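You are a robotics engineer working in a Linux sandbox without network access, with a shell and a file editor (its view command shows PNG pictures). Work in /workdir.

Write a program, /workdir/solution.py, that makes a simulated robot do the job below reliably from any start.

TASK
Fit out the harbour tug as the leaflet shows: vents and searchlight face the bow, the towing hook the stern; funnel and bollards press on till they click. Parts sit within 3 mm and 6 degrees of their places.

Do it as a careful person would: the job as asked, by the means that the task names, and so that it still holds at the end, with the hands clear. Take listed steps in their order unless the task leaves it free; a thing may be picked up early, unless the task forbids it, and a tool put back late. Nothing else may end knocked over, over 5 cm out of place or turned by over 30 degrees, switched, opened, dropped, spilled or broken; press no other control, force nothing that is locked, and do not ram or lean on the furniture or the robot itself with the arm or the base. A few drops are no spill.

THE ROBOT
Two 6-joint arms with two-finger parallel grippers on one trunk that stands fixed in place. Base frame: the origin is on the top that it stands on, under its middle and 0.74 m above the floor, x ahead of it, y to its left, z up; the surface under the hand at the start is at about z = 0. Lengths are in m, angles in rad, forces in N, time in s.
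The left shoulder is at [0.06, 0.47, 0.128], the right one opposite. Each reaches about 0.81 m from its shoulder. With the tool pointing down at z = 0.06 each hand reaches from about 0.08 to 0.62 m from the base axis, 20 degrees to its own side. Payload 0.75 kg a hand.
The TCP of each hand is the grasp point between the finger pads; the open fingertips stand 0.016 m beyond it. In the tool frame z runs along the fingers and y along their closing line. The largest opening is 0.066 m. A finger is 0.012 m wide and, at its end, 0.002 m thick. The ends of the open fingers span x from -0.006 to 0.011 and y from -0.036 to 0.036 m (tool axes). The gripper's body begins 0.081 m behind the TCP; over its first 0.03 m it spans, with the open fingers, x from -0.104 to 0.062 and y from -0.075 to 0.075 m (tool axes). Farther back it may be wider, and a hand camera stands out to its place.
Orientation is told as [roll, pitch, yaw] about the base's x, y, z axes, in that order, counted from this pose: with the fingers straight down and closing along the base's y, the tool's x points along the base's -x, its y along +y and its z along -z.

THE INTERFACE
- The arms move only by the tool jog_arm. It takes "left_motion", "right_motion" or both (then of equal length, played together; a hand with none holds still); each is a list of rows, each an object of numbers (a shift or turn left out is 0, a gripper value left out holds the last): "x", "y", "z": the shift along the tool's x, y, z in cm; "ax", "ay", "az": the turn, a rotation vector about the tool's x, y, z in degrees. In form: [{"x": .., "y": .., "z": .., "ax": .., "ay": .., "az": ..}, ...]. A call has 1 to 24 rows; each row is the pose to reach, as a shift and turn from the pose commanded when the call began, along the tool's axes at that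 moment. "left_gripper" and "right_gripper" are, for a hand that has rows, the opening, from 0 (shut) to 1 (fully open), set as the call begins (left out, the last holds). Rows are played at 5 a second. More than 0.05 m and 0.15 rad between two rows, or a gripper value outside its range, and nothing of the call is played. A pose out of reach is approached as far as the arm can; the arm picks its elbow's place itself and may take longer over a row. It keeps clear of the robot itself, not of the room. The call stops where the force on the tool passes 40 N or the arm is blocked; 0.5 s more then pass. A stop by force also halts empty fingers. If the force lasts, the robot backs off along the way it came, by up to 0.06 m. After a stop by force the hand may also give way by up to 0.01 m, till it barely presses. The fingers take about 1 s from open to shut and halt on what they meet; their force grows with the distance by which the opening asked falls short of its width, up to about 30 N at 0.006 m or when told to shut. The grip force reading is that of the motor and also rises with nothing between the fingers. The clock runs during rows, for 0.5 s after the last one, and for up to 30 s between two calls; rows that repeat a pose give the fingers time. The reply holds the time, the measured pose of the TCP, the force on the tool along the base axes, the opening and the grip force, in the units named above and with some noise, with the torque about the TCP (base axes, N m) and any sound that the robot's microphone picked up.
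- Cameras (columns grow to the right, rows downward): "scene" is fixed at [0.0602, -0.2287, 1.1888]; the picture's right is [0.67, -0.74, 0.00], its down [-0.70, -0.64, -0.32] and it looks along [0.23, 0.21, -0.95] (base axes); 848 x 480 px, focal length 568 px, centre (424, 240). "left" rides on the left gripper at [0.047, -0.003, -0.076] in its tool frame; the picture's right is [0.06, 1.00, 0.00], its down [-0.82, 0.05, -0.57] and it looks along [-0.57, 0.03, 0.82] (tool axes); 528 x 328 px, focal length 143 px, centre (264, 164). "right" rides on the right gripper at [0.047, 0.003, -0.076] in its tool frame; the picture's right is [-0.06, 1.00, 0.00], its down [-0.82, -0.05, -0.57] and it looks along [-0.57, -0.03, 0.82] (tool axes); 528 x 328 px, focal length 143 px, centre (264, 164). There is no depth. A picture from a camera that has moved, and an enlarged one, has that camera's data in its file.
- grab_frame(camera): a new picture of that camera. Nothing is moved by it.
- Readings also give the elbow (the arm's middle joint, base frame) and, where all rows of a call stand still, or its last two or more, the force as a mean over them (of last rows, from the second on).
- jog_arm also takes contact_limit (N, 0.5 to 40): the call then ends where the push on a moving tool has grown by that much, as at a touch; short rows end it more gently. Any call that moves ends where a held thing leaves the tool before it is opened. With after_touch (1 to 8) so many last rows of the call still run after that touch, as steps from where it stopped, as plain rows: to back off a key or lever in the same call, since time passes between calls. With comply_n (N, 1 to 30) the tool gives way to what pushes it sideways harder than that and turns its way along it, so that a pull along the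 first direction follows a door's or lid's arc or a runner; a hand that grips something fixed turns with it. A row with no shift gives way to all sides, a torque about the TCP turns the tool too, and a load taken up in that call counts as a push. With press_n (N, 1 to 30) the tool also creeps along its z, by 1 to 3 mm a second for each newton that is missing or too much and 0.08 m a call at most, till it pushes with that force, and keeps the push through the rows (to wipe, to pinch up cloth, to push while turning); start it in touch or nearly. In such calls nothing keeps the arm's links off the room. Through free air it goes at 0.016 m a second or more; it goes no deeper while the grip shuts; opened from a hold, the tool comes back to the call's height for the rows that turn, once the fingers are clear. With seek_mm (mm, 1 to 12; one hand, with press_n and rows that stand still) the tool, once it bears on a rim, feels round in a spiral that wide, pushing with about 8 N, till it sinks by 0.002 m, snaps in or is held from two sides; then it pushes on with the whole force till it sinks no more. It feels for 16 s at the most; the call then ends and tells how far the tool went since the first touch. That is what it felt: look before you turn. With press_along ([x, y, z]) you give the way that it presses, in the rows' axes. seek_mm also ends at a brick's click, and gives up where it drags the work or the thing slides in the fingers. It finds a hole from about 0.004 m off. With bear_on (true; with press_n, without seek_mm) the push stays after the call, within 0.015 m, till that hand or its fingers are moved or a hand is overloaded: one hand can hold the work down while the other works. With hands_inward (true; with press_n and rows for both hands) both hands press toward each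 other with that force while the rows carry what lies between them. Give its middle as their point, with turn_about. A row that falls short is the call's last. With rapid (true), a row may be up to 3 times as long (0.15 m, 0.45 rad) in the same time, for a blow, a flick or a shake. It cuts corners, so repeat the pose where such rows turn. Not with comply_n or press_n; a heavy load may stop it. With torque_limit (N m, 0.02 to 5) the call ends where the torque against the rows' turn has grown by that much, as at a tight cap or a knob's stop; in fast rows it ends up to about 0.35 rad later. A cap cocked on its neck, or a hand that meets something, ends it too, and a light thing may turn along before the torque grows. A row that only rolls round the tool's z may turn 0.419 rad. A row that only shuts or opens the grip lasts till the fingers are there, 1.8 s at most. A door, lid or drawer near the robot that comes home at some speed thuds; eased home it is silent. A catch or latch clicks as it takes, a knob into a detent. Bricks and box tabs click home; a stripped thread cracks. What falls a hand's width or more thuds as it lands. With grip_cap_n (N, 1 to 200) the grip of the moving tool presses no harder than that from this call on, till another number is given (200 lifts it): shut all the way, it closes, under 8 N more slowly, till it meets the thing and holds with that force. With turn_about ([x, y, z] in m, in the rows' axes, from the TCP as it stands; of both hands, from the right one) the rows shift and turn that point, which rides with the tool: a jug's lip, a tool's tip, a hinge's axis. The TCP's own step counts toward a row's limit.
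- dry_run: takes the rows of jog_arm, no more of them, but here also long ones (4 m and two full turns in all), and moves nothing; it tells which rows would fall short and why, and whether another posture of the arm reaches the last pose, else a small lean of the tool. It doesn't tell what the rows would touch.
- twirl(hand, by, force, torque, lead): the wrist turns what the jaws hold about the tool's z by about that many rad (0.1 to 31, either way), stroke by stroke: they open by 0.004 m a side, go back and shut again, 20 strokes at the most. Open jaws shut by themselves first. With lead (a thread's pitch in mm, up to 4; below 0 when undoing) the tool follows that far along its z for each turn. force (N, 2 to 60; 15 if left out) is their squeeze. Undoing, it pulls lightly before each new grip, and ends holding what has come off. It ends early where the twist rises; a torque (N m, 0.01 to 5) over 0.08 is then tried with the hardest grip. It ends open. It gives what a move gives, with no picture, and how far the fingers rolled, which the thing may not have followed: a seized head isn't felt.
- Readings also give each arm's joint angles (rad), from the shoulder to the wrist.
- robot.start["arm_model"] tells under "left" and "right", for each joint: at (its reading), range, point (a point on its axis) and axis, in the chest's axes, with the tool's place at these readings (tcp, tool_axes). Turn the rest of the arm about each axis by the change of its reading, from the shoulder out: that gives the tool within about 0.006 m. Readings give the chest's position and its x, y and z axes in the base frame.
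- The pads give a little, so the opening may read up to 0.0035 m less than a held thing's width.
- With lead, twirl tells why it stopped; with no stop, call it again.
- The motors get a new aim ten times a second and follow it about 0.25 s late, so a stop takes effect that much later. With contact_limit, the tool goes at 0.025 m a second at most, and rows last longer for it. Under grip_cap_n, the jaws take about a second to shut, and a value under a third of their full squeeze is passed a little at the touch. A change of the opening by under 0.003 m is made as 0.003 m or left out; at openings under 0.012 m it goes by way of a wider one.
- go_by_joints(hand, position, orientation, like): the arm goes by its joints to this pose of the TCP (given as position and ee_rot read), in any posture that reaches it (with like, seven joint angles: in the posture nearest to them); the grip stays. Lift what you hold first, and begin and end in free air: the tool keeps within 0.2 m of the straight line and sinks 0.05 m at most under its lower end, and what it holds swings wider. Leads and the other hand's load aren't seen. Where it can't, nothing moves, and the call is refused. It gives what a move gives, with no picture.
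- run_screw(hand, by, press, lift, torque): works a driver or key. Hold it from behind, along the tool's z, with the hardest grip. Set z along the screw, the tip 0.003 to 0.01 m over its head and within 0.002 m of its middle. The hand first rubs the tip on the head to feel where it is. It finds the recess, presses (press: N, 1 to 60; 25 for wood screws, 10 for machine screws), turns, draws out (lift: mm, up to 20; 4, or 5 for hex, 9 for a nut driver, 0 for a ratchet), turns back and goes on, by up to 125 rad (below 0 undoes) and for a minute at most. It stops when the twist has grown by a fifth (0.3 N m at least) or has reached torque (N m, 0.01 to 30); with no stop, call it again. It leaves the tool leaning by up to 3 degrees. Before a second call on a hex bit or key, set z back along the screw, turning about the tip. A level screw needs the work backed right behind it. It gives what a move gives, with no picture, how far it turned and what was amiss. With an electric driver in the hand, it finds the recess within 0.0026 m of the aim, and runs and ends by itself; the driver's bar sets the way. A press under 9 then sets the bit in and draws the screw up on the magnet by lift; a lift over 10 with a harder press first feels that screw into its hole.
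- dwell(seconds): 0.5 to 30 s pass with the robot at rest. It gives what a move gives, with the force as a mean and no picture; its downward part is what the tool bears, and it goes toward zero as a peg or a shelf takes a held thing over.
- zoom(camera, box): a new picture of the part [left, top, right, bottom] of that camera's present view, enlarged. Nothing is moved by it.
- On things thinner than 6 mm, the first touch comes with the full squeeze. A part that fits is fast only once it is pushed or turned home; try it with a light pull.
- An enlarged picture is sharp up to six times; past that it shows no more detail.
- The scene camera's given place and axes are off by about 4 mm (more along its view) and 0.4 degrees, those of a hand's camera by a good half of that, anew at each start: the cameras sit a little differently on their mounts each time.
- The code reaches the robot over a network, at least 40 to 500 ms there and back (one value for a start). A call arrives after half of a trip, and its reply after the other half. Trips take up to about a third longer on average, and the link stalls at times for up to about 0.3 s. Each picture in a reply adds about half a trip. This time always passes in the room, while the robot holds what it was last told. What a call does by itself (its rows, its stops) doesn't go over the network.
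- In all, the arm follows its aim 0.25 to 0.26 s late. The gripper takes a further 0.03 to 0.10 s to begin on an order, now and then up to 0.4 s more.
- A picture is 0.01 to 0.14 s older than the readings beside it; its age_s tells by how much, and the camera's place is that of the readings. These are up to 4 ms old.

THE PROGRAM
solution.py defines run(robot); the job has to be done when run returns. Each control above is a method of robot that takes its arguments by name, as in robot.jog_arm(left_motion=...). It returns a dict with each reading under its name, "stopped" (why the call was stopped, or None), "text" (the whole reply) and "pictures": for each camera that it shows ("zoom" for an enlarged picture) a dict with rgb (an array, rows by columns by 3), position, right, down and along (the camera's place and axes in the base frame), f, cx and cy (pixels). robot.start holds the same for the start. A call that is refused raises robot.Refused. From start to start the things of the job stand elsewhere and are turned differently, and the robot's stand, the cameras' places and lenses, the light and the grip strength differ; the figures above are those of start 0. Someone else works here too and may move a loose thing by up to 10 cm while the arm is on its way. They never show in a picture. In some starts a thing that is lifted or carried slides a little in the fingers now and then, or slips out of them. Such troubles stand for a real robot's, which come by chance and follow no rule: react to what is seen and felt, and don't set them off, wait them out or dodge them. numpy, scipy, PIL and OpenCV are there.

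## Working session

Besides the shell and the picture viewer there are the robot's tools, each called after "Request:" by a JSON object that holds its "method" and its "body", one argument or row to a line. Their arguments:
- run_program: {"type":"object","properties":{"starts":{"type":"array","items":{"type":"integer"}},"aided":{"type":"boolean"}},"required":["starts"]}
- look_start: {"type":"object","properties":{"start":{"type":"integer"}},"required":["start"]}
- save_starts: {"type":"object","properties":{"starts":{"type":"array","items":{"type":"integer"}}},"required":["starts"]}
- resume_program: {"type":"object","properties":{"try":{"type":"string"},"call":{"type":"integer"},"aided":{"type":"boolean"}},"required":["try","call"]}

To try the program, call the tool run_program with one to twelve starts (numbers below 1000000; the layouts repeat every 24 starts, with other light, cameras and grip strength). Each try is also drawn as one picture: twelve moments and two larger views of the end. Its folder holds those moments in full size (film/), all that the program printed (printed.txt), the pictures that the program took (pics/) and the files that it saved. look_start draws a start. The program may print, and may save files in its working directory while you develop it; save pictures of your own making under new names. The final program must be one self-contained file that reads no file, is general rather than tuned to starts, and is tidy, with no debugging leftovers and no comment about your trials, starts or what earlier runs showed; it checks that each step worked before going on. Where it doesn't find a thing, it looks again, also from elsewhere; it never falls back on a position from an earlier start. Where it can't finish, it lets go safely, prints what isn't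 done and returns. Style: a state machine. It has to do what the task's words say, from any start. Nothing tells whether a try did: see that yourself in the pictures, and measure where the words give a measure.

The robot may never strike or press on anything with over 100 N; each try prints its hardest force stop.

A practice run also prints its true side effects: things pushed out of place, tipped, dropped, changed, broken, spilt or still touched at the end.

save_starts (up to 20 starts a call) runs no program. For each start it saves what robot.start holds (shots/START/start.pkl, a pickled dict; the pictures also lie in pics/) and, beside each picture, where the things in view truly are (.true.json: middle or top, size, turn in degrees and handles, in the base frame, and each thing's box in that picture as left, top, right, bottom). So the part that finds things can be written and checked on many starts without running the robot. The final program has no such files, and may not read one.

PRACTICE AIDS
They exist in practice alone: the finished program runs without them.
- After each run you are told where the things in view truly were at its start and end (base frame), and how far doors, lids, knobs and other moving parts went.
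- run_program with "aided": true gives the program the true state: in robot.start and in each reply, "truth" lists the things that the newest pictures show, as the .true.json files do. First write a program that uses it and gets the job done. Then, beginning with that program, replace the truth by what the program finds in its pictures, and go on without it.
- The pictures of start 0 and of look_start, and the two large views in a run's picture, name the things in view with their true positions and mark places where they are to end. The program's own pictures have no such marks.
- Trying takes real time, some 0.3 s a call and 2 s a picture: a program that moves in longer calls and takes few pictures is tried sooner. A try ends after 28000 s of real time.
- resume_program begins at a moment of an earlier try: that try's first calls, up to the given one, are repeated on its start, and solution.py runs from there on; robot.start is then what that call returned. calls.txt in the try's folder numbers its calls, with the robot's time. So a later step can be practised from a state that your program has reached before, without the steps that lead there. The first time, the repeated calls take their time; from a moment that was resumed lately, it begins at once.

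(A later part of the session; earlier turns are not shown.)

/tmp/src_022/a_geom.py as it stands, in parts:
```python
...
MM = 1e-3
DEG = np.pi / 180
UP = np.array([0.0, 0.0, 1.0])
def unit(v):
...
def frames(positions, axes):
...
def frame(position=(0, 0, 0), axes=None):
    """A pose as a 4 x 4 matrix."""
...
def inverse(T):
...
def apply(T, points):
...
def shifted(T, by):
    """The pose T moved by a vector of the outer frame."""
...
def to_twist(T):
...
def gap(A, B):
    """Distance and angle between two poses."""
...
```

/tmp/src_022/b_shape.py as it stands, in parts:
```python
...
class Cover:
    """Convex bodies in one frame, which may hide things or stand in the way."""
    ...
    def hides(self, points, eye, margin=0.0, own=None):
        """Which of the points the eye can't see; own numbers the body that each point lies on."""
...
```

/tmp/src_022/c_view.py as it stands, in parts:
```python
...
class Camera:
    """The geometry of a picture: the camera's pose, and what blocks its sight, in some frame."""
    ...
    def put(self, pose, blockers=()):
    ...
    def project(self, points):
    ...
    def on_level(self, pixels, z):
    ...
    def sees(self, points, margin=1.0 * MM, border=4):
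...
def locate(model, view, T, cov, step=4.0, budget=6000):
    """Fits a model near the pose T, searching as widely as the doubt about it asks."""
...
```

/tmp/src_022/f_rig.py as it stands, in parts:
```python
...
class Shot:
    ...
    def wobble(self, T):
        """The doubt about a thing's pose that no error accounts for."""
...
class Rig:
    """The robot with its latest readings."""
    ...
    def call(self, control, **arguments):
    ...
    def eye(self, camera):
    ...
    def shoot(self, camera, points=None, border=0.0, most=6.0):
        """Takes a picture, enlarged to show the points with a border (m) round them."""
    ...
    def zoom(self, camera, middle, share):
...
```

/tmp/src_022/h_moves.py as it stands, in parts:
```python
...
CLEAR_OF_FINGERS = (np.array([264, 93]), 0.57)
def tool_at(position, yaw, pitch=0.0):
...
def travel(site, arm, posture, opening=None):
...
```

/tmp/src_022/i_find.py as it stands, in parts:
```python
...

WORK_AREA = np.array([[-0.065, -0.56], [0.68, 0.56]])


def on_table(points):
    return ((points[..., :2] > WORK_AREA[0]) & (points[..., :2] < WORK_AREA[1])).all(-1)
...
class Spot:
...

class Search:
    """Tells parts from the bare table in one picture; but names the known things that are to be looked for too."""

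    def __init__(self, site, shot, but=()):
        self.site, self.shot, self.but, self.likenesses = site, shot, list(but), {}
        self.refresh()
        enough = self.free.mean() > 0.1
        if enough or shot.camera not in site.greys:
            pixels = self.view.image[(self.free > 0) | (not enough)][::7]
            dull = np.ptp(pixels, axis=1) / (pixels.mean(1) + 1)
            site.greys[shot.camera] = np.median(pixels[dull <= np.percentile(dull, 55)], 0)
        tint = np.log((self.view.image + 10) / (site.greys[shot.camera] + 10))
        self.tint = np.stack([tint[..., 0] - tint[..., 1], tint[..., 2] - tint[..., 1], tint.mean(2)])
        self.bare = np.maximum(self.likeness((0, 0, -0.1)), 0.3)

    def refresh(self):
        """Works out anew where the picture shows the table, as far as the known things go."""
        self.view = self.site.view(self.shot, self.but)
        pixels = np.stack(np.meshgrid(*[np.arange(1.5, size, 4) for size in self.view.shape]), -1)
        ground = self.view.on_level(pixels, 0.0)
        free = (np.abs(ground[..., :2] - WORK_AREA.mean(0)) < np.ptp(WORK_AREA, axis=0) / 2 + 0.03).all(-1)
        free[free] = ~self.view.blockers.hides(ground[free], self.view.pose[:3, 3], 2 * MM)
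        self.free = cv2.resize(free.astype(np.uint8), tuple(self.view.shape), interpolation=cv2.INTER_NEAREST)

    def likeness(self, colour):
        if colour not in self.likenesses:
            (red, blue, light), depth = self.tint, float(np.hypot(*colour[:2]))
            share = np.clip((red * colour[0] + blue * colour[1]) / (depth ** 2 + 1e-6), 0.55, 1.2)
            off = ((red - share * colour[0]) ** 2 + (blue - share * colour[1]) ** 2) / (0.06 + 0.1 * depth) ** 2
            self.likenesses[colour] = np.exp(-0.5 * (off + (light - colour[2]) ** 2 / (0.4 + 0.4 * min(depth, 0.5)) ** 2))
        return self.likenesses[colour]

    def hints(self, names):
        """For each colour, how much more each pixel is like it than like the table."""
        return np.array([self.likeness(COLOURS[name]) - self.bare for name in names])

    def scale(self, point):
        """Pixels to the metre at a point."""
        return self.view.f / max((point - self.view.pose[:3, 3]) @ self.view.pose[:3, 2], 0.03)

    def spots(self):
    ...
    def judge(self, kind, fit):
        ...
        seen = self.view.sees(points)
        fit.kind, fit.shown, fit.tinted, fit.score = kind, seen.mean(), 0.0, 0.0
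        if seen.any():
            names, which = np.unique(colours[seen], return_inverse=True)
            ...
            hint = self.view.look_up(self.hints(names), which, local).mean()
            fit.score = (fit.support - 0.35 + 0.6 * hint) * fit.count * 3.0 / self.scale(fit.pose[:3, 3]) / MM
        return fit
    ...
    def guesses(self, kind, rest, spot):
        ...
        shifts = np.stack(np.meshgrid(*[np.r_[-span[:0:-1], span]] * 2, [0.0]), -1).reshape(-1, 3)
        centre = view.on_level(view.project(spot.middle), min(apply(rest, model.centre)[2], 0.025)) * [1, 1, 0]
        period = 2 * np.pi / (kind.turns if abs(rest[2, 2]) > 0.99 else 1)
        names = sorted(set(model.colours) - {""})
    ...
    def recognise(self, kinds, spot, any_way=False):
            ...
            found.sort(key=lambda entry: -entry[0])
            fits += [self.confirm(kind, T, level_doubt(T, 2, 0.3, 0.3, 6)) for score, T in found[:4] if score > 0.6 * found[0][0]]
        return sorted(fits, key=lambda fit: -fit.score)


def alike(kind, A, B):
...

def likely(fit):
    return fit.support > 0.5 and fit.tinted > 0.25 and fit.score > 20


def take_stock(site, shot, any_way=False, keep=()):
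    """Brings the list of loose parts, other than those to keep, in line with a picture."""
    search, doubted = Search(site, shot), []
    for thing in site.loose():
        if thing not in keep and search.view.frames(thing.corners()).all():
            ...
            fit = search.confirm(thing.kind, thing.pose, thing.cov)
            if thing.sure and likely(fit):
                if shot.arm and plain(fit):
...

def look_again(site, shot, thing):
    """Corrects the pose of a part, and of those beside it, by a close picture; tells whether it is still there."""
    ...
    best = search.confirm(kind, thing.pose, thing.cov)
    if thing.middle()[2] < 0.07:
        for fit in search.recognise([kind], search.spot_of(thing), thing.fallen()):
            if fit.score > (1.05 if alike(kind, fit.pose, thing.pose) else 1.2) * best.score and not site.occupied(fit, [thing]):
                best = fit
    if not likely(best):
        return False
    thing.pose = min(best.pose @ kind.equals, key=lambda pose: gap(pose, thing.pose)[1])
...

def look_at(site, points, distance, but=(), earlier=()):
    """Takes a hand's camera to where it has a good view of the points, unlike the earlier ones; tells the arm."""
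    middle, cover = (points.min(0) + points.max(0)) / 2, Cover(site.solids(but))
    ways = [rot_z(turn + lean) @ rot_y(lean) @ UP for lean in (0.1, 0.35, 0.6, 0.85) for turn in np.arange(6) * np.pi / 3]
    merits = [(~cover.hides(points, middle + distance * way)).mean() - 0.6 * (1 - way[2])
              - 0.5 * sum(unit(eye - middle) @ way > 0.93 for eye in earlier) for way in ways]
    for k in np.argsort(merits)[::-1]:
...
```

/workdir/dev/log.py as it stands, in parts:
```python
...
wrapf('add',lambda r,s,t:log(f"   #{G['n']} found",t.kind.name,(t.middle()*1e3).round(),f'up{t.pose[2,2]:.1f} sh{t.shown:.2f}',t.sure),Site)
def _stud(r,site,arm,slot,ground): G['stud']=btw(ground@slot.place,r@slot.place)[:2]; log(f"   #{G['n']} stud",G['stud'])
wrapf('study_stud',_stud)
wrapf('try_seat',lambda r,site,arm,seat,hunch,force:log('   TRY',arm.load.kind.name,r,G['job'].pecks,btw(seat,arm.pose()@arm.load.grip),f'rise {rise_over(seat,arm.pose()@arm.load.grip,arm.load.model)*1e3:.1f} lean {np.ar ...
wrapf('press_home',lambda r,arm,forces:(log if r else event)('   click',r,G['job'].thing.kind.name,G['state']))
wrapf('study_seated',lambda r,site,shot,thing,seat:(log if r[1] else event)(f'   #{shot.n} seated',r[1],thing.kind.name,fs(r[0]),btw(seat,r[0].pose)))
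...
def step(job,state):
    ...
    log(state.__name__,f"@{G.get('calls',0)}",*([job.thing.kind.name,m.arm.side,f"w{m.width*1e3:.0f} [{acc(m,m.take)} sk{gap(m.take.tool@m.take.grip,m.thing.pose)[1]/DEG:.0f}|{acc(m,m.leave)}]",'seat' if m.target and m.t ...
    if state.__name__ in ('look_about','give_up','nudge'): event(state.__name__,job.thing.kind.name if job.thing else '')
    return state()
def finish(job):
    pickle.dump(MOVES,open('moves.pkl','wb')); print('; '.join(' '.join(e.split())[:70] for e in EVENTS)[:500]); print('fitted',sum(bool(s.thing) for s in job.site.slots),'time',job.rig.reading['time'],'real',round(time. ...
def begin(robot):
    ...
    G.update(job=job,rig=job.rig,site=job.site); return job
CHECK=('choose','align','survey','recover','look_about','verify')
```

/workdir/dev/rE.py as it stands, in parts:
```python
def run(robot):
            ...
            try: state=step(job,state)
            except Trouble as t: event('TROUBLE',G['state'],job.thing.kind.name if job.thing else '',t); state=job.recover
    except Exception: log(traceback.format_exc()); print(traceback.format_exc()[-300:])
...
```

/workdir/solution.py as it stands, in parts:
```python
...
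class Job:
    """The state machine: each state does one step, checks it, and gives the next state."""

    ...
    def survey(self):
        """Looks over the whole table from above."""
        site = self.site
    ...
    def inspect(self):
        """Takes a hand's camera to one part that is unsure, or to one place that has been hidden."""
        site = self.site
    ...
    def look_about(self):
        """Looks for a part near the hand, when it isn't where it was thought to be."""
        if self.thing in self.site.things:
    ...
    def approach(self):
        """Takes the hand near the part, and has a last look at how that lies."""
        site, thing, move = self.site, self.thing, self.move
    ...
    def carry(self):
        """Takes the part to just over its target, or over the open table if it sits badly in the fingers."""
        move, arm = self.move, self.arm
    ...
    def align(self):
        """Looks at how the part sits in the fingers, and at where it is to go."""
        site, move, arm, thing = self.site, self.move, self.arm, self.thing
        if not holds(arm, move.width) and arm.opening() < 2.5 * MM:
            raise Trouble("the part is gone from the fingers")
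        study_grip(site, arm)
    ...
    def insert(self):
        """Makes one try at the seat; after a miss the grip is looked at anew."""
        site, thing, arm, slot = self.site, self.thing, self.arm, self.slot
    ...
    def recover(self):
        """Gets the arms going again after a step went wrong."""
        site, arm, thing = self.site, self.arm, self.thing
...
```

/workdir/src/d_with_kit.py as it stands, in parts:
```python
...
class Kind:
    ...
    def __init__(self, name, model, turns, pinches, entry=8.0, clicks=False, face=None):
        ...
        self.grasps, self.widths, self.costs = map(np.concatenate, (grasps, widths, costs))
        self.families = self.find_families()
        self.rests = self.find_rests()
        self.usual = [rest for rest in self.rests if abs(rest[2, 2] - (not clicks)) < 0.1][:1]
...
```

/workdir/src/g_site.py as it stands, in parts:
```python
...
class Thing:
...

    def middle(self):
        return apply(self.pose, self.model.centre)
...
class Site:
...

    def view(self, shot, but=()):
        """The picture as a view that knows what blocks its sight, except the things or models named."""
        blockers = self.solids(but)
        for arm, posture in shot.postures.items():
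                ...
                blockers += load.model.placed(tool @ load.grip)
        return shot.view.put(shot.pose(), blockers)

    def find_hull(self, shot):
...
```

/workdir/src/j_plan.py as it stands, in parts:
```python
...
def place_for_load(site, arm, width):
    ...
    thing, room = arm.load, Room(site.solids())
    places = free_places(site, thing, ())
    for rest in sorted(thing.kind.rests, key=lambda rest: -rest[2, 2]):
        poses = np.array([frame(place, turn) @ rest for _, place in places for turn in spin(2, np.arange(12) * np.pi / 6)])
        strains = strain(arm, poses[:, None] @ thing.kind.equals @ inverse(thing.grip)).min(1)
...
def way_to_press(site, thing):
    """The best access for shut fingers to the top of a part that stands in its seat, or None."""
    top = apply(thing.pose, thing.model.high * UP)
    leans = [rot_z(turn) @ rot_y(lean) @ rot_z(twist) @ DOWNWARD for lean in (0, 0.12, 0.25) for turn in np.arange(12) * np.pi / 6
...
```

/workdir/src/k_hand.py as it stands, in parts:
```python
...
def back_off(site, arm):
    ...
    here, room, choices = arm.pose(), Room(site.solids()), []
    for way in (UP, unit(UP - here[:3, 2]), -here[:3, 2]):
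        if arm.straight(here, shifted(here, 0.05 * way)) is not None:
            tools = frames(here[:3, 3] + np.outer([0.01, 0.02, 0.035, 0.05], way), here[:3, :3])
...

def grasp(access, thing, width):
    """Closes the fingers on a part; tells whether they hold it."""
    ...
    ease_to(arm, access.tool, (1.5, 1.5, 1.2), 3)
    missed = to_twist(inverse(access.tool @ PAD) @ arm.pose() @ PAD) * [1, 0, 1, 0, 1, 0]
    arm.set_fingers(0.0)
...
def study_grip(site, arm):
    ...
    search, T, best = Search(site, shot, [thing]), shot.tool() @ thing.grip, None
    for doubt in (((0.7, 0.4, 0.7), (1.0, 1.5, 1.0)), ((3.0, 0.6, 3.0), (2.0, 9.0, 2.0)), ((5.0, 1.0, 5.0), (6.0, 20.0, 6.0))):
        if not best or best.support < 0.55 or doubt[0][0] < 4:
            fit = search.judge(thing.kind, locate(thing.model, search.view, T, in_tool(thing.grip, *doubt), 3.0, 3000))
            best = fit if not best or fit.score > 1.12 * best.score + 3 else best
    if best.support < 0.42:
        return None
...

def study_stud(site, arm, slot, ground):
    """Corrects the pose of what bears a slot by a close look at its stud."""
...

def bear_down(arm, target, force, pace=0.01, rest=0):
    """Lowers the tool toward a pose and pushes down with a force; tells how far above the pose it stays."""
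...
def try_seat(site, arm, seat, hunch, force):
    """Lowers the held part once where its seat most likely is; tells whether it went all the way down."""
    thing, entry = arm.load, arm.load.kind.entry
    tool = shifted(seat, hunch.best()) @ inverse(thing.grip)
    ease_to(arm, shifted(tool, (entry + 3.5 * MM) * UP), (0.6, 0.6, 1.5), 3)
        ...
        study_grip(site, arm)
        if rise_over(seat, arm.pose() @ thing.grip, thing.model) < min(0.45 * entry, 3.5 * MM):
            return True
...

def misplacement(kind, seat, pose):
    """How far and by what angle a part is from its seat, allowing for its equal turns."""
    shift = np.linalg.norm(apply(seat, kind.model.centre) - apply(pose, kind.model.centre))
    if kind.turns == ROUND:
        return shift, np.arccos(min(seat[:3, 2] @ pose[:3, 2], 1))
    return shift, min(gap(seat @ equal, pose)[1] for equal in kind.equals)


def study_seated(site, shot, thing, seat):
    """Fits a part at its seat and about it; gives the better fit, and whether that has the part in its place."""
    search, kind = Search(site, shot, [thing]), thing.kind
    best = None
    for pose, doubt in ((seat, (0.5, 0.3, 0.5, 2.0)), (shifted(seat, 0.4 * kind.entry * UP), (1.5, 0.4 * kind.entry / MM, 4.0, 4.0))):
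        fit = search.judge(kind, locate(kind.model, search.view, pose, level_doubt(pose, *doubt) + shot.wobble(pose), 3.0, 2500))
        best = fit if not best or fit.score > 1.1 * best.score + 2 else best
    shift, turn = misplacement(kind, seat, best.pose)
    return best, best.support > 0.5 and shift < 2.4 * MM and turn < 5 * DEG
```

```bash
cd /workdir && cat > dev/ed.py <<'EOF'
def sub(path,*pairs):
    s=open('/workdir/src/'+path).read()
    for old,new in pairs:
        assert s.count(old)==1,(path,old,s.count(old))
        s=s.replace(old,new)
    open('/workdir/src/'+path,'w').write(s)
def between(path,a,b,new):
    s=open('/workdir/src/'+path).read(); assert s.count(a)==1,(path,a,s.count(a)); i=s.index(a); j=s.index(b,i+1) if b else len(s)
    open('/workdir/src/'+path,'w').write(s[:i]+new+s[j:])
EOF
cd dev && python3 - <<'EOF'
from ed import *
between('i_find.py','class Search:','    def hints(self','''class Search:
    """Tells parts from the bare table in one picture; but names the known things that are to be looked for too."""

    level, ground = 0.0, (0, 0, -0.1)

    def __init__(self, site, shot, but=()):
        self.site, self.shot, self.but, self.likenesses = site, shot, list(but), {}
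        self.refresh()
        tint = np.log((self.view.image + 10) / (self.grey() + 10))
        self.tint = np.stack([tint[..., 0] - tint[..., 1], tint[..., 2] - tint[..., 1], tint.mean(2)])
        self.bare = np.maximum(self.likeness(self.ground), 0.3)

    def grey(self):
        """The table's colour in this picture, or in the camera's last one that showed enough of it."""
        enough = self.free.mean() > 0.1
        if enough or self.shot.camera not in self.site.greys:
            pixels = self.view.image[(self.free > 0) | (not enough)][::7]
            dull = np.ptp(pixels, axis=1) / (pixels.mean(1) + 1)
            self.site.greys[self.shot.camera] = np.median(pixels[dull <= np.percentile(dull, 55)], 0)
        return self.site.greys[self.shot.camera]

    def shows_ground(self, points):
        free = (np.abs(points[..., :2] - WORK_AREA.mean(0)) < np.ptp(WORK_AREA, axis=0) / 2 + 0.03).all(-1)
        free[free] = ~self.view.blockers.hides(points[free], self.view.pose[:3, 3], 2 * MM)
        return free

    def refresh(self):
        """Works out anew where the picture shows the ground, as far as the known things go."""
        self.view = self.site.view(self.shot, self.but)
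        pixels = np.stack(np.meshgrid(*[np.arange(1.5, size, 4) for size in self.view.shape]), -1)
        free = self.shows_ground(self.view.on_level(pixels, self.level))
        self.free = cv2.resize(free.astype(np.uint8), tuple(self.view.shape), interpolation=cv2.INTER_NEAREST)

    def likeness(self, colour):
        if colour not in self.likenesses:
            (red, blue, light), depth = self.tint, float(np.hypot(*colour[:2]))
            share = np.clip((red * colour[0] + blue * colour[1]) / (depth ** 2 + 1e-6), 0.55, 1.2)
            off = ((red - share * colour[0]) ** 2 + (blue - share * colour[1]) ** 2) / (0.06 + 0.1 * depth) ** 2
            light = np.maximum(light, colour[2]) if colour == COLOURS["black"] else light
            self.likenesses[colour] = np.exp(-0.5 * (off + (light - colour[2]) ** 2 / (0.4 + 0.4 * min(depth, 0.5)) ** 2))
        return self.likenesses[colour]

''')
sub('i_find.py',
('more each pixel is like it than like the table','more each pixel is like it than like the ground'),
('''        fit.kind, fit.shown, fit.tinted, fit.score = kind, seen.mean(), 0.0, 0.0
''','''        length = fit.count * 3.0 / self.scale(fit.pose[:3, 3]) / MM
        fit.kind, fit.shown, fit.traced, fit.tinted, fit.score = kind, seen.mean(), (fit.support - 0.3) * length, 0.0, 0.0
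'''),
('fit.score = (fit.support - 0.35 + 0.6 * hint) * fit.count * 3.0 / self.scale(fit.pose[:3, 3]) / MM','fit.score = (fit.support - 0.35 + 0.6 * hint) * length'),
('''        centre = view.on_level(view.project(spot.middle), min(apply(rest, model.centre)[2], 0.025)) * [1, 1, 0]
''','''        centre = view.on_level(view.project(spot.middle), self.level + min(apply(rest, model.centre)[2], 0.025))
        centre[2] = self.level
'''),
('''            fits += [self.confirm(kind, T, level_doubt(T, 2, 0.3, 0.3, 6)) for score, T in found[:4] if score > 0.6 * found[0][0]]
        return sorted(fits, key=lambda fit: -fit.score)

''','''            fits += [self.confirm(kind, T, level_doubt(T, *self.doubt)) for score, T in found[:4] if score > 0.6 * found[0][0]]
        return sorted(fits, key=lambda fit: -fit.score)


class DeckSearch(Search):
    """Looks for parts that have come to lie on the hull, at about a level and maybe tilted."""

    ground, doubt = (0.185, -0.36, 0.0), (2, 5, 8, 8)

    def __init__(self, site, shot, level):
        self.level = level
        super().__init__(site, shot)

    def grey(self):
        points = apply(self.site.hull(), DECK_POINTS)
        column, row = np.int32(self.view.project(points[self.view.sees(points, 0.0)]) + 0.5).T
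        if len(row) < 15:
            return self.site.greys[self.shot.camera]
        return (np.median(self.view.image[row, column], 0) + 10) / [1.37, 1.137, 0.793] - 10

    def shows_ground(self, points):
        floors = [HULL] + [slot.thing for slot in self.site.fitted() if slot.step < 4]
        free = (np.abs(apply(inverse(self.site.hull()), points) - HULL.centre) < HULL.size / 2 + 0.015)[..., :2].all(-1)
        free[free] = ~self.site.view(self.shot, floors).blockers.hides(points[free], self.view.pose[:3, 3], MM)
        self.refresh_view()
        return free

    def refresh_view(self):
        self.view = self.site.view(self.shot)

    def spots(self):
        """Squares that cover the deck, as far as the picture shows it."""
        square = np.array([[-1, -1, 0], [1, -1, 0], [1, 1, 0], [-1, 1, 0]]) * 0.03
        spots = [Spot(apply(self.site.hull(), square + [x, y, self.level + 0.012]))
                 for x in np.arange(-0.192, 0.22, 0.05) for y in (-0.045, 0.0, 0.045)]
        return [spot for spot in spots if self.view.frames(spot.middle[None], 20).all()]

    def settled(self, fit):
        """The fit's pose, moved along the line of sight till the part rests on something; None if it can't."""
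        model = fit.kind.model
        shifts = np.outer(np.arange(-15, 15, 0.5) * MM, unit(apply(fit.pose, model.centre) - self.view.pose[:3, 3]))
        free = Room(self.site.solids()).for_load(frames(fit.pose[:3, 3] + shifts, fit.pose[:3, :3]), model) > -MM
        return shifted(fit.pose, shifts[free][-1]) if free.any() and not free[-1] else None

'''),
('    level, ground = 0.0, (0, 0, -0.1)\n','    level, ground, doubt = 0.0, (0, 0, -0.1), (2, 0.3, 0.3, 6)\n'),
('''WORK_AREA = np.array([[-0.065, -0.56], [0.68, 0.56]])
''','''WORK_AREA = np.array([[-0.065, -0.56], [0.68, 0.56]])
DECK_POINTS = np.array([[x, y, DECK + 1] for x in range(-180, 180, 6) for y in range(-48, 49, 6)
                        if (abs(y) < 30 if abs(x) > 100 else abs(y) > 33)]) * MM
'''),
('''def likely(fit):
    return fit.support > 0.5 and fit.tinted > 0.25 and fit.score > 20
''','''def likely(fit):
    return fit.support > 0.5 and fit.tinted > (0.25 if fit.support < 0.75 else 0.12) and fit.score > 20


def borne_out(fit):
    """Whether a fit bears out a part that was known to be there."""
    return likely(fit) or fit.support > 0.62 and fit.traced > 25
'''),
('            if thing.sure and likely(fit):','            if thing.sure and borne_out(fit):'),
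('''    if not likely(best):
        return False''','''    if not borne_out(best):
        return False'''),
('''def look_again(site, shot, thing):''','''def take_stock_aboard(site, shot):
    """Lists the missing parts that a picture shows lying on the hull or on its hatches."""
    fits = []
    for level in (DECK * MM - 0.004, 0.103)[:1 + any(slot.step > 2 for slot in site.fitted())]:
        search = DeckSearch(site, shot, level)
        fits += [(fit, search) for spot in search.spots() for fit in search.recognise(site.missing(), spot, True) if plain(fit)]
    for fit, search in sorted(fits, key=lambda found: -found[0].score):
        pose = search.settled(fit) if likely(fit) and fit.kind in site.missing() and not site.occupied(fit) else None
        if pose is not None:
            thing = Thing(fit.kind, pose, level_doubt(pose, 2, 1.5, 4, 4))
            thing.sure, thing.seen = True, shot.number
            site.add(thing)


def look_again(site, shot, thing):'''),
('''def look_at(site, points, distance, but=(), earlier=()):
    """Takes a hand's camera to where it has a good view of the points, unlike the earlier ones; tells the arm."""''',
'''def look_at(site, points, distance, but=(), earlier=(), slant=0.0):
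    """Takes a hand's camera to a good view of the points, at about a slant and unlike earlier ones; tells the arm."""'''),
('- 0.6 * (1 - way[2])\n','- 0.3 * (1 + 4 * slant) * (np.arccos(way[2]) - slant) ** 2\n'))
sub('i_find.py',('''        free[free] = ~self.site.view(self.shot, floors).blockers.hides(points[free], self.view.pose[:3, 3], MM)
        self.refresh_view()
        return free

    def refresh_view(self):
        self.view = self.site.view(self.shot)
''','''        free[free] = ~Cover(self.site.blockers(self.shot, floors)).hides(points[free], self.view.pose[:3, 3], MM)
        return free
'''))
sub('g_site.py',('''    def view(self, shot, but=()):
        """The picture as a view that knows what blocks its sight, except the things or models named."""
''','''    def blockers(self, shot, but=()):
        """What may block the sight in a picture, except the things or models named."""
'''),('''        return shot.view.put(shot.pose(), blockers)
''','''        return blockers

    def view(self, shot, but=()):
        return shot.view.put(shot.pose(), self.blockers(shot, but))
'''))
sub('d_with_kit.py',('''        self.families = self.find_families()
''','''        middle = model.points[np.linalg.norm(model.points[:, :2], axis=1) < 4 * MM]
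        self.crown = np.percentile(middle[middle[:, 2] > model.centre[2], 2], 75) * UP
        self.families = self.find_families()
'''))
sub('j_plan.py',('top = apply(thing.pose, thing.model.high * UP)','top = apply(thing.pose, thing.kind.crown)'),
('''    places = free_places(site, thing, ())
    for rest in sorted(thing.kind.rests, key=lambda rest: -rest[2, 2]):
''','''    places, hanging = free_places(site, thing, ()), frame(axes=DOWNWARD) @ thing.grip
    lowest = min(apply(hanging, thing.model.points)[:, 2].min(), -(FINGERTIP + 2) * MM)
    for rest in sorted(thing.kind.rests, key=lambda rest: -rest[2, 2]) + [shifted(hanging, -lowest * UP)]:
'''))
sub('k_hand.py',
('''    missed = to_twist(''','''    for _ in range(2):
        if apply(arm.pose(), hand_at(access.opening))[:, 2].min() < 5 * MM and arm.pushes_down() > 8:
            go(arm, shifted(arm.pose(), 1.5 * MM * UP))
    missed = to_twist('''),
('''    for doubt in (((0.7, 0.4, 0.7), (1.0, 1.5, 1.0)), ((3.0, 0.6, 3.0), (2.0, 9.0, 2.0)), ((5.0, 1.0, 5.0), (6.0, 20.0, 6.0))):
        if not best or best.support < 0.55 or doubt[0][0] < 4:
            fit = search.judge(thing.kind, locate(thing.model, search.view, T, in_tool(thing.grip, *doubt), 3.0, 3000))
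            best = fit if not best or fit.score > 1.12 * best.score + 3 else best
''','''    for margin, *doubt in ((0.0, (0.7, 0.4, 0.7), (1, 1.5, 1)), (0.04, (3, 0.6, 3), (2, 9, 2)), (0.1, (5, 1, 5), (6, 20, 6))):
        if not best or best.support < 0.55 or margin < 0.1:
            fit = search.judge(thing.kind, locate(thing.model, search.view, T, in_tool(thing.grip, *doubt), 3.0, 3000))
            best = fit if not best or fit.support > best.support + margin and fit.traced > best.traced else best
'''),
('''    for way in (UP, unit(UP - here[:3, 2]), -here[:3, 2]):
        if arm.straight''','''    arm.adrift = False
    for way in (UP, unit(UP - here[:3, 2]), -here[:3, 2]):
        if arm.straight'''),
('''    thing, entry = arm.load, arm.load.kind.entry
''','''    thing, entry, clicks = arm.load, arm.load.kind.entry, site.rig.clicks
'''),
('        if rise_over(seat, arm.pose() @ thing.grip, thing.model) < min(0.45 * entry, 3.5 * MM):','        if site.rig.clicks > clicks or rise_over(seat, arm.pose() @ thing.grip, thing.model) < min(0.45 * entry, 3.5 * MM):'))
between('k_hand.py','def study_stud(','def bear_down(','')
between('k_hand.py','def misplacement(',None,'''def misplacement(kind, seat, pose):
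    """The shift and the angle by which a part is off its seat, allowing for its equal turns."""
    shift = apply(pose, kind.model.centre) - apply(seat, kind.model.centre)
    if kind.turns == ROUND:
        return shift, np.arccos(min(seat[:3, 2] @ pose[:3, 2], 1))
    return shift, min(gap(seat @ equal, pose)[1] for equal in kind.equals)


def study_seated(site, shot, thing, seat):
    """Fits a part at its seat and about it; gives the better fit, and whether that has the part in its place."""
    search, kind, best = Search(site, shot, [thing]), thing.kind, None
    for rise, doubt in ((0.0, (0.5, 0.3, 0.5, 2.0)), (0.4 * kind.entry, (1.5, 0.4 * kind.entry / MM, 4.0, 4.0))):
        pose = shifted(seat, rise * UP)
        fit = search.judge(kind, locate(kind.model, search.view, pose, level_doubt(pose, *doubt) + shot.wobble(pose), 3.0, 2500))
        best = fit if not best or fit.support > best.support + 0.04 and fit.traced > best.traced else best
    shift, turn = misplacement(kind, seat, best.pose)
    sight = unit(apply(seat, kind.model.centre) - shot.pose()[:3, 3])
    across, along = np.linalg.norm(np.cross(shift, sight)), abs(shift @ sight)
    return best, best.support > 0.5 and across < 1.7 * MM and along < 4.2 * MM and turn < 5 * DEG


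def on_its_stud(kind, seat, pose):
    """Whether a part has entered its seat, so that a push can take it home."""
    shift, turn = misplacement(kind, seat, pose)
    return np.linalg.norm(shift[:2]) < 3 * MM and shift[2] < kind.entry - MM and turn < 12 * DEG


def seen_aslant(site, arm, thing):
    """Whether a hand's camera has a clear, slanting view of a part from where it is."""
    camera = Camera({**site.rig.wide[arm.side], "rgb": np.empty(site.rig.shapes[arm.side][::-1])}, site.rig.eye(arm.side),
                    site.solids([thing]) + [(solid, arm.pose()) for solid in finger_solids(arm.opening())])
    sight = thing.middle() - camera.pose[:3, 3]
    return (np.linalg.norm(sight) < 0.25 and unit(sight)[2] > -0.85 and unit(sight) @ camera.pose[:3, 2] > 0.75
            and camera.sees(apply(thing.pose, thing.model.points[::5])).mean() > 0.7)
''')
EOF
cat > /workdir/src/l_job.py <<'EOF'

# ---------------------------------------------------------------- the job


class Job:
    """The state machine: each state does one step, checks it, and gives the next state."""

    MOST_TRIES, MOST_PRESSES, MOST_SEARCHES, MOST_TROUBLES = 10, 4, 4, 40
    BUILT_OVER = (2, 3, 7, 8)

    def __init__(self, robot):
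        self.rig = Rig(robot)
        self.site = Site(self.rig)
        self.arms = list(self.rig.arms.values())
        self.slot = self.move = self.thing = self.arm = self.seat = self.hunch = None
        self.searches = self.troubles = self.repeats = self.pecks = 0
        self.upset = self.quitting = False
        self.stations, self.fits, self.last_seen = [], [], None

    def wake(self):
        for arm in self.arms:
            arm.take_up()
        for arm in self.arms:
            park(self.site, arm)
        return self.find_hull

    def find_hull(self):
        """Looks for the hull from above, or else with the hands' cameras."""
        site = self.site
        if site.find_hull(self.rig.shoot("scene")):
            return self.measure
        for arm in self.arms:
            travel(site, arm, arm.chain.solve(tool_at([0.33, arm.chain.base[1, 3] / 4, 0.3], 0))[0])
            if site.find_hull(self.rig.shoot(arm.side)):
                return self.measure
        return self.give_up

    def measure(self):
        """Finds the leaflet's stand, and how the arms' readings are off."""
        site = self.site
        for arm in self.arms:
            park(site, arm)
        shot = self.rig.shoot("scene")
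        site.find_leaflet(shot)
        site.learn_from_hull(self.rig.shoot("scene", apply(site.hull(), HULL.box), 0.03))
        for arm in self.arms:
            calibrate(site, arm)
            park(site, arm)
        site.find_leaflet(shot)
        self.last_seen = site.hull()[:3, 3]
        return self.survey

    def survey(self):
        """Looks over the whole table from above."""
        site = self.site
        for arm in self.arms:
            park(site, arm)
        site.unseen = table_points(site)
        scan(site, "scene", self.upset)
        return self.inspect

    def inspect(self):
        """Takes a hand's camera to one part that is unsure, or to one place that has been hidden."""
        site = self.site
        unsure = [thing for thing in site.loose() if not thing.sure and len(thing.eyes) < 3]
        if unsure:
            thing = min(unsure, key=lambda thing: min(np.linalg.norm(thing.middle() - arm.pose()[:3, 3]) for arm in self.arms))
            arm = look_at(site, apply(thing.pose, thing.model.points[::5]), 0.19 + 0.05 * bool(site.missing()), [thing], thing.eyes)
            thing.eyes.append(self.rig.eye(arm.side if arm else "scene")[:3, 3])
        elif site.missing() and len(site.unseen):
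            near = np.linalg.norm(site.unseen[:, None] - site.unseen, axis=2) < 0.07
            best = np.argmax(near.sum(1) / (0.3 + np.linalg.norm(site.unseen - self.last_seen, axis=1)) ** 4)
            arm = look_at(site, site.unseen[near[best]], 0.25)
            site.unseen = site.unseen[np.linalg.norm(site.unseen - site.unseen[best], axis=1) > 0.03]
        else:
            return self.choose
        if arm:
            scan(site, arm.side, self.upset)
        return self.inspect

    def look_about(self):
        """Looks for a part near the hand, when it isn't where it was thought to be."""
        site, thing = self.site, self.thing
        if thing in site.things:
            site.things.remove(thing)
        self.last_seen = thing.middle()
        self.stations = deck_stations(site, self.last_seen, 0.16) if self.last_seen[2] > 0.07 else []
        scan(site, self.arm.side, self.upset)
        return self.search_deck

    def search_deck(self):
        """Looks for missing parts on one stretch of the deck."""
        site = self.site
        if not site.missing():
            return self.inspect
        if not self.stations:
            return self.survey
        points = self.stations.pop(0)
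        arm = look_at(site, points, 0.2, [slot.thing for slot in site.fitted()], slant=0.25 * self.searches)
        if arm:
            site.learn_from_hull(self.rig.zoom(arm.side, *CLEAR_OF_FINGERS))
            take_stock_aboard(site, self.rig.shoot(arm.side, points, 0.02))
        return self.search_deck

    def choose(self):
        """Turns to the next slot, once the parts that it would cover have had a second look."""
        site = self.site
        slot = next((slot for slot in site.slots if not slot.thing), None)
        due = [done for done in site.fitted() if not done.reviewed
               and (not slot or done.step < slot.step and done.step in self.BUILT_OVER)]
        if self.quitting or not slot and not due:
            return self.finish
        self.slot = due[0] if due else slot
        if due:
            return self.review
        if slot.kind in site.missing() and self.searches < self.MOST_SEARCHES:
            self.searches, self.upset = self.searches + 1, True
            self.stations = deck_stations(site, self.last_seen, 1.0)
            return self.search_deck
        slot.tries += 1
        return self.plan_move if site.loose(slot.kind) and slot.tries <= self.MOST_TRIES else self.give_up

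    def plan_move(self):
        """Plans the next move: one that keeps a later part within reach, or else one for the slot."""
        site, kind, move = self.site, self.slot.kind, None
        for thing in site.loose() if self.slot.step > 2 else ():
            if not move and not thing.vetted and thing.kind is not kind:
                move = forestall(site, thing)
                thing.vetted = not move
        if not move:
            move, cost, self.slot = plan(site, kind)
            for thing in site.loose(kind) if cost > 3 * EASY_COST else ():
                other = make_room(site, thing) or (None if move else fetch(site, thing))
                if other:
                    move = other
                    break
        if not move:
            for thing in site.loose(kind):
                thing.sure, thing.eyes = thing.aboard(), []
            return self.inspect
        self.move, self.thing, self.arm, self.repeats, self.hunch = move, move.thing, move.arm, 0, None
        return self.approach

    def approach(self):
        """Takes the hand near the part, and has a last look at how that lies."""
        site, thing, move = self.site, self.thing, self.move
        go_above(site, move.take, move.take.empty, move.take.opening)
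        held = inverse(thing.pose) @ move.take.tool
        if not look_again(site, self.rig.shoot(self.arm.side, thing.corners(), 0.03), thing):
            return self.look_about
        stance = Stance(Room(site.solids([thing])), thing.kind, thing.pose)
        take = stance.best_access(self.arm, (thing.pose @ held)[None], [move.take.grip], move.width)
        self.repeats += 1
        if not take or take.cost > move.take.cost + EASY_COST or self.repeats > 3:
            return self.choose
        shift, turn = gap(shifted(take.tool, take.empty), shifted(move.take.tool, move.take.empty))
        move.take = take
        return self.approach if shift > 0.012 or turn > 0.15 else self.pick

    def pick(self):
        thing, arm, take = self.thing, self.arm, self.move.take
        go(arm, shifted(take.tool, take.empty))
        if not grasp(take, thing, self.move.width):
            self.upset = True
            arm.shunned.append(take.tool)
            arm.set_fingers(take.opening)
            go(arm, shifted(take.tool, take.empty))
            return self.look_about
        thing.holder, arm.load, self.repeats = arm, thing, 0
        for shift in take.loaded:
            go(arm, shifted(take.tool, shift))
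        return self.carry

    def carry(self):
        """Takes the part to just over its target, or over the open table if it sits badly in the fingers."""
        move, arm = self.move, self.arm
        self.repeats += 1
        leave = self.repeats < 5 and move.target.access_with(arm, self.thing.grip, move.width)
        if not leave or leave.cost > move.leave.cost + 2 * EASY_COST:
            target, leave = place_for_load(self.site, arm, move.width)
            if not leave:
                raise Trouble("there is no place to leave the part")
            move.target = target
        move.leave = leave
        go_above(self.site, leave, leave.loaded[-1])
        return self.align

    def align(self):
        """Looks at how the part sits in the fingers, and at where it is to go."""
        site, move, arm, thing = self.site, self.move, self.arm, self.thing
        if is_empty(arm, move.width):
            raise Trouble("the part is gone from the fingers")
        study_grip(site, arm)
        shift, turn = gap(move.leave.grip, thing.grip)
        if (shift > 4 * MM or turn > 6 * DEG) and self.repeats < 6:
            return self.carry
        self.seat = move.leave.tool @ move.leave.grip
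        if move.target.seated:
            self.seat = study_ground(site, arm, self.slot) @ self.slot.place @ inverse(move.target.pose) @ self.seat
            self.hunch, self.pecks = (self.hunch, self.pecks) if self.hunch else (Hunch(), 0)
            return self.insert
        take_stock(site, self.rig.shoot(arm.side, apply(self.seat, thing.model.box), 0.04))
        room = Room(site.solids())
        if min(room.for_load(self.seat[None], thing.model), room.for_hand(move.leave.tool[None], move.leave.opening)) < LEAST_ROOM:
            self.repeats = max(self.repeats, 5)
            return self.carry if self.repeats < 8 else self.set_down
        return self.set_down

    def set_down(self):
        thing, arm = self.thing, self.arm
        tool = self.seat @ inverse(thing.grip)
        go(arm, shifted(tool, 0.008 * UP))
        bear_down(arm, shifted(tool, -MM * UP), 1.0, 0.006)
        thing.moves, thing.vetted = thing.moves + 1, True
        self.let_go(level_doubt(self.seat, 3, 0.5, 0.4, 4))
        return self.choose

    def insert(self):
        """Makes one try at the seat; after a miss the grip is looked at anew."""
        site, thing, arm, slot = self.site, self.thing, self.arm, self.slot
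        clicks, self.pecks = self.rig.clicks, self.pecks + 1
        if try_seat(site, arm, self.seat, self.hunch, 5.0 + min(2 * slot.tries, 8)):
            slot.clicked = not thing.kind.clicks or self.rig.clicks > clicks or press_home(arm, (12, 18, 24))
            self.let_go(level_doubt(self.seat, 0.4, 0.3, 0.3, 0.7), slot)
            return self.verify
        study_grip(site, arm)
        shift, turn = gap(self.move.leave.grip, thing.grip)
        if self.pecks % 6 and shift < 4 * MM and turn < 6 * DEG:
            return self.insert
        go(arm, shifted(arm.pose(), 0.02 * UP))
        if self.pecks >= 18:
            arm.shunned.append(self.move.leave.tool)
            self.repeats = 5
        return self.carry

    def let_go(self, doubt, slot=None):
        thing, arm = self.thing, self.arm
        stop_pushing(arm)
        arm.set_fingers(self.move.leave.opening)
        thing.pose, thing.cov, thing.holder, arm.load = self.seat, doubt, None, None
        if slot:
            thing.slot, slot.thing, thing.eyes, self.fits = slot, thing, [], []
        go(arm, shifted(arm.pose(), self.move.leave.empty))

    def review(self):
        """Goes for a second look at a fitted part, from a side that shows its height."""
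        site, thing = self.site, self.slot.thing
        self.thing, self.slot.reviewed, thing.eyes, self.fits = thing, True, [], []
        if not seen_aslant(site, self.arm, thing):
            self.arm = look_at(site, apply(thing.pose, thing.model.points[::5]), 0.18, [thing], slant=0.7) or self.arm
        return self.verify

    def verify(self):
        """Looks whether the part sits in its place, and again from elsewhere if it doesn't seem to."""
        site, thing, slot = self.site, self.thing, self.slot
        if self.fits:
            self.arm = look_at(site, apply(thing.pose, thing.model.points[::5]), 0.17, [thing], thing.eyes, 0.6) or self.arm
        seat = study_ground(site, self.arm, slot) @ slot.place
        self.seat = seat = min(seat @ thing.kind.equals, key=lambda pose: gap(pose, thing.pose)[1])
        shot = self.rig.shoot(self.arm.side, apply(seat, thing.model.box), 0.014)
        fit, seated = study_seated(site, shot, thing, seat)
        thing.eyes.append(shot.pose()[:3, 3])
        self.fits.append(fit)
        if not seated:
            return self.verify if len(self.fits) < 3 else self.mend
        thing.pose, self.searches = seat, 0
        return self.choose if slot.clicked or slot.presses >= self.MOST_PRESSES else self.press

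    def mend(self):
        """Decides what is to be done about a part that isn't in its place."""
        thing, slot, fit = self.thing, self.slot, max(self.fits, key=lambda fit: fit.support)
        if borne_out(fit) and on_its_stud(thing.kind, self.seat, fit.pose) and slot.presses < 2:
            return self.press
        thing.slot, slot.thing, slot.reviewed, slot.presses, self.upset = None, None, False, 0, True
        if not borne_out(fit):
            return self.look_about
        thing.pose, thing.cov = fit.pose, level_doubt(fit.pose, 1, 1, 2, 2)
        return self.choose

    def press(self):
        """Presses a part home with the shut fingertips."""
        site, thing, slot = self.site, self.thing, self.slot
        slot.presses, thing.eyes, self.fits = slot.presses + 1, [], []
        access = way_to_press(site, thing)
        if access:
            self.arm = arm = access.arm
            go_above(site, access, access.empty, 0.0)
            top = apply(study_ground(site, arm, slot) @ slot.place, thing.kind.crown)
            tool = shifted(access.tool, top - apply(thing.pose, thing.kind.crown))
            ease_to(arm, shifted(tool, (thing.kind.entry + 3 * MM) * UP), (0.8, 0.8, 1.5), 3)
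            clicks = self.rig.clicks
            bear_down(arm, tool, 4.0)
            if self.rig.clicks == clicks:
                press_home(arm, (12, 18, 23, 27, 30) if thing.kind.clicks else (9, 15))
            slot.clicked |= self.rig.clicks > clicks
            go(arm, shifted(tool, access.empty))
            arm.set_fingers(FULL_OPENING / 2)
        return self.verify

    def recover(self):
        """Gets the arms going again after a step went wrong."""
        site, arm, thing = self.site, self.arm, self.thing
        self.troubles += 1
        self.quitting |= self.troubles > self.MOST_TROUBLES
        if self.troubles > self.MOST_TROUBLES + 6:
            return self.report
        if arm and arm.load:
            self.rig.call("dwell", seconds=1.0)
            if is_empty(arm, self.move.width):
                thing.pose, thing.holder, arm.load = arm.pose() @ thing.grip, None, None
                return self.find_dropped
        for one in self.arms:
            if one.adrift:
                back_off(site, one)
        if arm and arm.load:
            arm.shunned.append(self.move.leave.tool)
            self.repeats = max(self.repeats, 5 * self.quitting)
            return self.carry
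        if self.quitting:
            return self.finish
        if self.last_seen is None:
            return self.find_hull if site.hull_start is None else self.measure
        if thing and thing.slot:
            return self.verify
        if self.move:
            self.move.arm.shunned.append(self.move.take.tool)
        return self.inspect

    def find_dropped(self):
        """Frees the hand from which a part has slipped; over its seat, the part may have fallen into place."""
        thing, arm, slot = self.thing, self.arm, self.slot
        self.upset = True
        self.site.things.remove(thing)
        back_off(self.site, arm)
        arm.set_fingers(FULL_OPENING)
        if not self.move.target.seated or np.linalg.norm((thing.pose - self.move.target.pose)[:2, 3]) > 0.01:
            return self.look_about
        self.site.things.append(thing)
        thing.pose, thing.slot, slot.thing, thing.eyes, self.fits = self.move.target.pose, slot, thing, [], []
        slot.clicked = not thing.kind.clicks
        return self.verify

    def give_up(self):
        self.quitting = True
        return self.finish

    def finish(self):
        for arm in self.arms:
            park(self.site, arm)
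        return self.report

    def report(self):
        undone = [slot.kind.name + (" (no click was heard)" if slot.thing else "")
                  for slot in self.site.slots if not slot.thing or not slot.clicked]
        print("Not fitted: " + ", ".join(undone) if undone else "The tug is fitted out.")


def run(robot):
    job = Job(robot)
    state = job.wake
    while state:
        try:
            state = state()
        except (Trouble, ValueError, IndexError, cv2.error):
            state = job.recover
EOF
python3 - <<'EOF'
from ed import *
sub('k_hand.py',('''def grasp(access''','''def is_empty(arm, width):
    return arm.opening() < max(min(width - 6 * MM, 0.5 * width), 2.5 * MM)


def grasp(access'''))
sub('g_site.py',('''    def middle(self):''','''    def aboard(self):
        return self.middle()[2] > self.model.size.max() / 2 + 0.02

    def middle(self):'''))
sub('i_find.py',('    if thing.middle()[2] < 0.07:\n','    if not thing.aboard():\n'),
('''def look_at(site''','''def deck_stations(site, point, reach):
    """Points round each of the stretches of the deck that lie within reach of a point, the nearest first."""
    corners = np.array([[x, y, z] for x in (-0.07, 0, 0.07) for y in (-0.06, 0, 0.06) for z in (0.085, 0.11)])
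    stations = [apply(site.hull(), corners + [x, 0, 0]) for x in (-0.155, -0.05, 0.055, 0.16)]
    distances = [np.linalg.norm((points.mean(0) - point)[:2]) for points in stations]
    return [stations[k] for k in np.argsort(distances) if distances[k] < reach]


def look_at(site'''))
EOF
cat ck.py; cd ..; python3 - <<'EOF'
import sys; sys.path.insert(0,'dev')
from off import *
for k in KINDS: print(k.name,(k.crown*1e3).round(1),round(k.model.high[2]*1e3,1),len(k.rests),end=' | ')
EOF
```

```text
import pickle,os,types,shutil
def save_ck(job,state,f):
    kinds={id(s.kind):('kind',s.kind.name) for s in job.site.slots}; kinds.update({id(s.kind.model):('model',s.kind.name) for s in job.site.slots})
    kinds[id(job.rig.robot)]=('robot',''); kinds[id(job.site.standing)]=('standing','')
    class P(pickle.Pickler):
        def persistent_id(s,o):
            if isinstance(o,(type,types.FunctionType)) and globals().get(o.__name__) is o: return ('global',o.__name__)
            return kinds.get(id(o))
    os.makedirs(os.path.dirname(f),exist_ok=True); job.rig.reading.pop('pictures',None)
    P(open(f,'wb')).dump((job,state,G.get('calls',0)))
def load_ck(robot,f):
    start=pickle.load(open(os.path.dirname(f)+'/start.pkl','rb')); fake=types.SimpleNamespace(start=start); fresh=Job(fake)
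    if robot is not None: os.makedirs('ck',exist_ok=True); shutil.copy(os.path.dirname(f)+'/start.pkl','ck/start.pkl')
    K={s.kind.name:s.kind for s in fresh.site.slots}
    class U(pickle.Unpickler):
        def persistent_load(s,p):
            a,n=p; return {'global':lambda:globals()[n],'kind':lambda:K[n],'model':lambda:K[n].model,'robot':lambda:robot or fake,'standing':lambda:fresh.site.standing}[a]()
    job,state,calls=U(open(f,'rb')).load(); th=Thing(fresh.site.slots[0].kind,np.eye(4),None)
    for o,n in [(job,fresh),(job.site,fresh.site),(job.rig,fresh.rig),*zip(job.arms,fresh.arms),*zip(job.site.slots,fresh.site.slots)]+[(t,th) for t in job.site.things]:
        for k,v in vars(n).items():
            if not hasattr(o,k): setattr(o,k,v)
    if robot is not None: job.rig.reading.update({k:v for k,v in robot.start.items() if k!='pictures'})
    return job,state,calls
drive motor [ 0.   0.  27.7] 27.9 4 | ballast weight [ 0.  0. 22.] 22.0 4 | battery pack [ 0.   0.  25.8] 25.8 4 | radio receiver [ 0.   0.  22.4] 22.4 4 | engine casing [ 0.  0. 36.] 46.0 6 | deckhouse [ 0.  0. 42.] 50.0 6 | bollard [ 0.  0. 22.] 22.0 3 | anchor winch [ 0.   0.  25.2] 28.5 3 | lifeboat [ 0.  0. 26.] 26.0 5 | towing post [ 0.  0. 28.] 29.2 6 | cowl vent [ 0.   0.  41.2] 42.8 5 | funnel [ 0.  0. 62.] 62.0 3 | wheelhouse [ 0.  0. 39.] 39.0 4 | wheelhouse roof [ 0.   0.  18.1] 19.0 5 | searchlight [ 0.   0.  26.9] 26.9 6 | mast [  0.    0.  117.2] 130.9 3 | 
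```

```bash
cd /workdir/dev && python3 - <<'EOF'
from ed import *
sub('d_with_kit.py',('''        middle = model.points[np.linalg.norm(model.points[:, :2], axis=1) < 4 * MM]
        self.crown = np.percentile(middle[middle[:, 2] > model.centre[2], 2], 75) * UP
''','''        self.crown = model.points[np.linalg.norm(model.points[:, :2], axis=1) < 3.5 * MM, 2].max() * UP
'''))
sub('l_job.py',('''        site = self.site
        slot = next((slot for slot in site.slots if not slot.thing), None)
''','''        site, self.thing, self.move = self.site, None, None
        slot = next((slot for slot in site.slots if not slot.thing), None)
'''))
s=open('log.py').read()
i=s.index('def _stud'); j=s.index("wrapf('try_seat'")
s=s[:i]+s[j:]
s=s.replace("if state.__name__ in ('look_about','give_up','nudge')","if state.__name__ in ('look_about','give_up','nudge','mend','press','find_dropped')")
s=s.replace("wrapf('press_home',lambda r,arm,forces:(log if r else event)","wrapf('press_home',lambda r,arm,forces:(log if r or not G['job'].thing.kind.clicks else event)")
s=s.replace("CHECK=('choose','align','survey','recover','look_about','verify')","CHECK=('choose','align','survey','recover','look_about','verify','search_deck')")
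s=s.replace("print('; '.join(' '.join(e.split())[:70] for e in EVENTS)[:500])","open('events.txt','w').write('\\n'.join(EVENTS)+'\\n')")
open('log.py','w').write(s)
s=open('rE.py').read().replace("n<450","n<700").replace("except Trouble as t:","except Trouble as t:")
open('rE.py','w').write(s)
EOF
cd .. && dev/mk.sh dev/log.py dev/rE.py && python3 -m pyflakes solution.py 2>/dev/null | head; cat > dev/n3.py <<'EOF'
# offline smoke test of the deck search on a picture with a fitted part forgotten
from off import *
run,n,name=sys.argv[1],int(sys.argv[2]),sys.argv[3]
f=glob.glob(f'runs/{run}/d/{n:03d}_*.pkl')[0]; sh=OShot(f); d=sh.d; site=osite(d); site.greys={sh.camera:np.array([130,122,115.])}
for t in d['things']:
    if t[5] and name!='-': print('forgot',t[0],(t[1][:3,3]*1e3).round()); continue
    if t[4] is not None: continue
    th=Thing([s.kind for s in site.slots if s.kind.name==t[0]][0],t[1],t[2]); site.things.append(th)
    if t[3] is not None: th.slot=site.slots[t[3]]; th.slot.thing=th
print([k.name for k in site.missing()]); t0=time.time(); k=len(site.things); take_stock_aboard(site,sh); print(time.time()-t0,[(t.kind.name,(t.pose[:3,3]*1e3).round(),t.pose[2,2].round(2)) for t in site.things[k:]])
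EOF
python3 dev/n3.py 022_start0 179 x; python3 dev/n3.py 022_start4 240 x; python3 dev/n3.py 022_start4 239 x
```

```text
forgot bollard [413. -75.  83.]
['bollard']
0.4714467525482178 [('bollard', array([412., -75.,  77.]), np.float64(1.0))]
forgot cowl vent [353.  38. 100.]
['cowl vent']
1.8308825492858887 [('cowl vent', array([352.,  38.,  99.]), np.float64(1.0))]
forgot cowl vent [353.  38. 100.]
['cowl vent']
1.7656919956207275 [('cowl vent', array([353.,  38.,  99.]), np.float64(1.0))]
```

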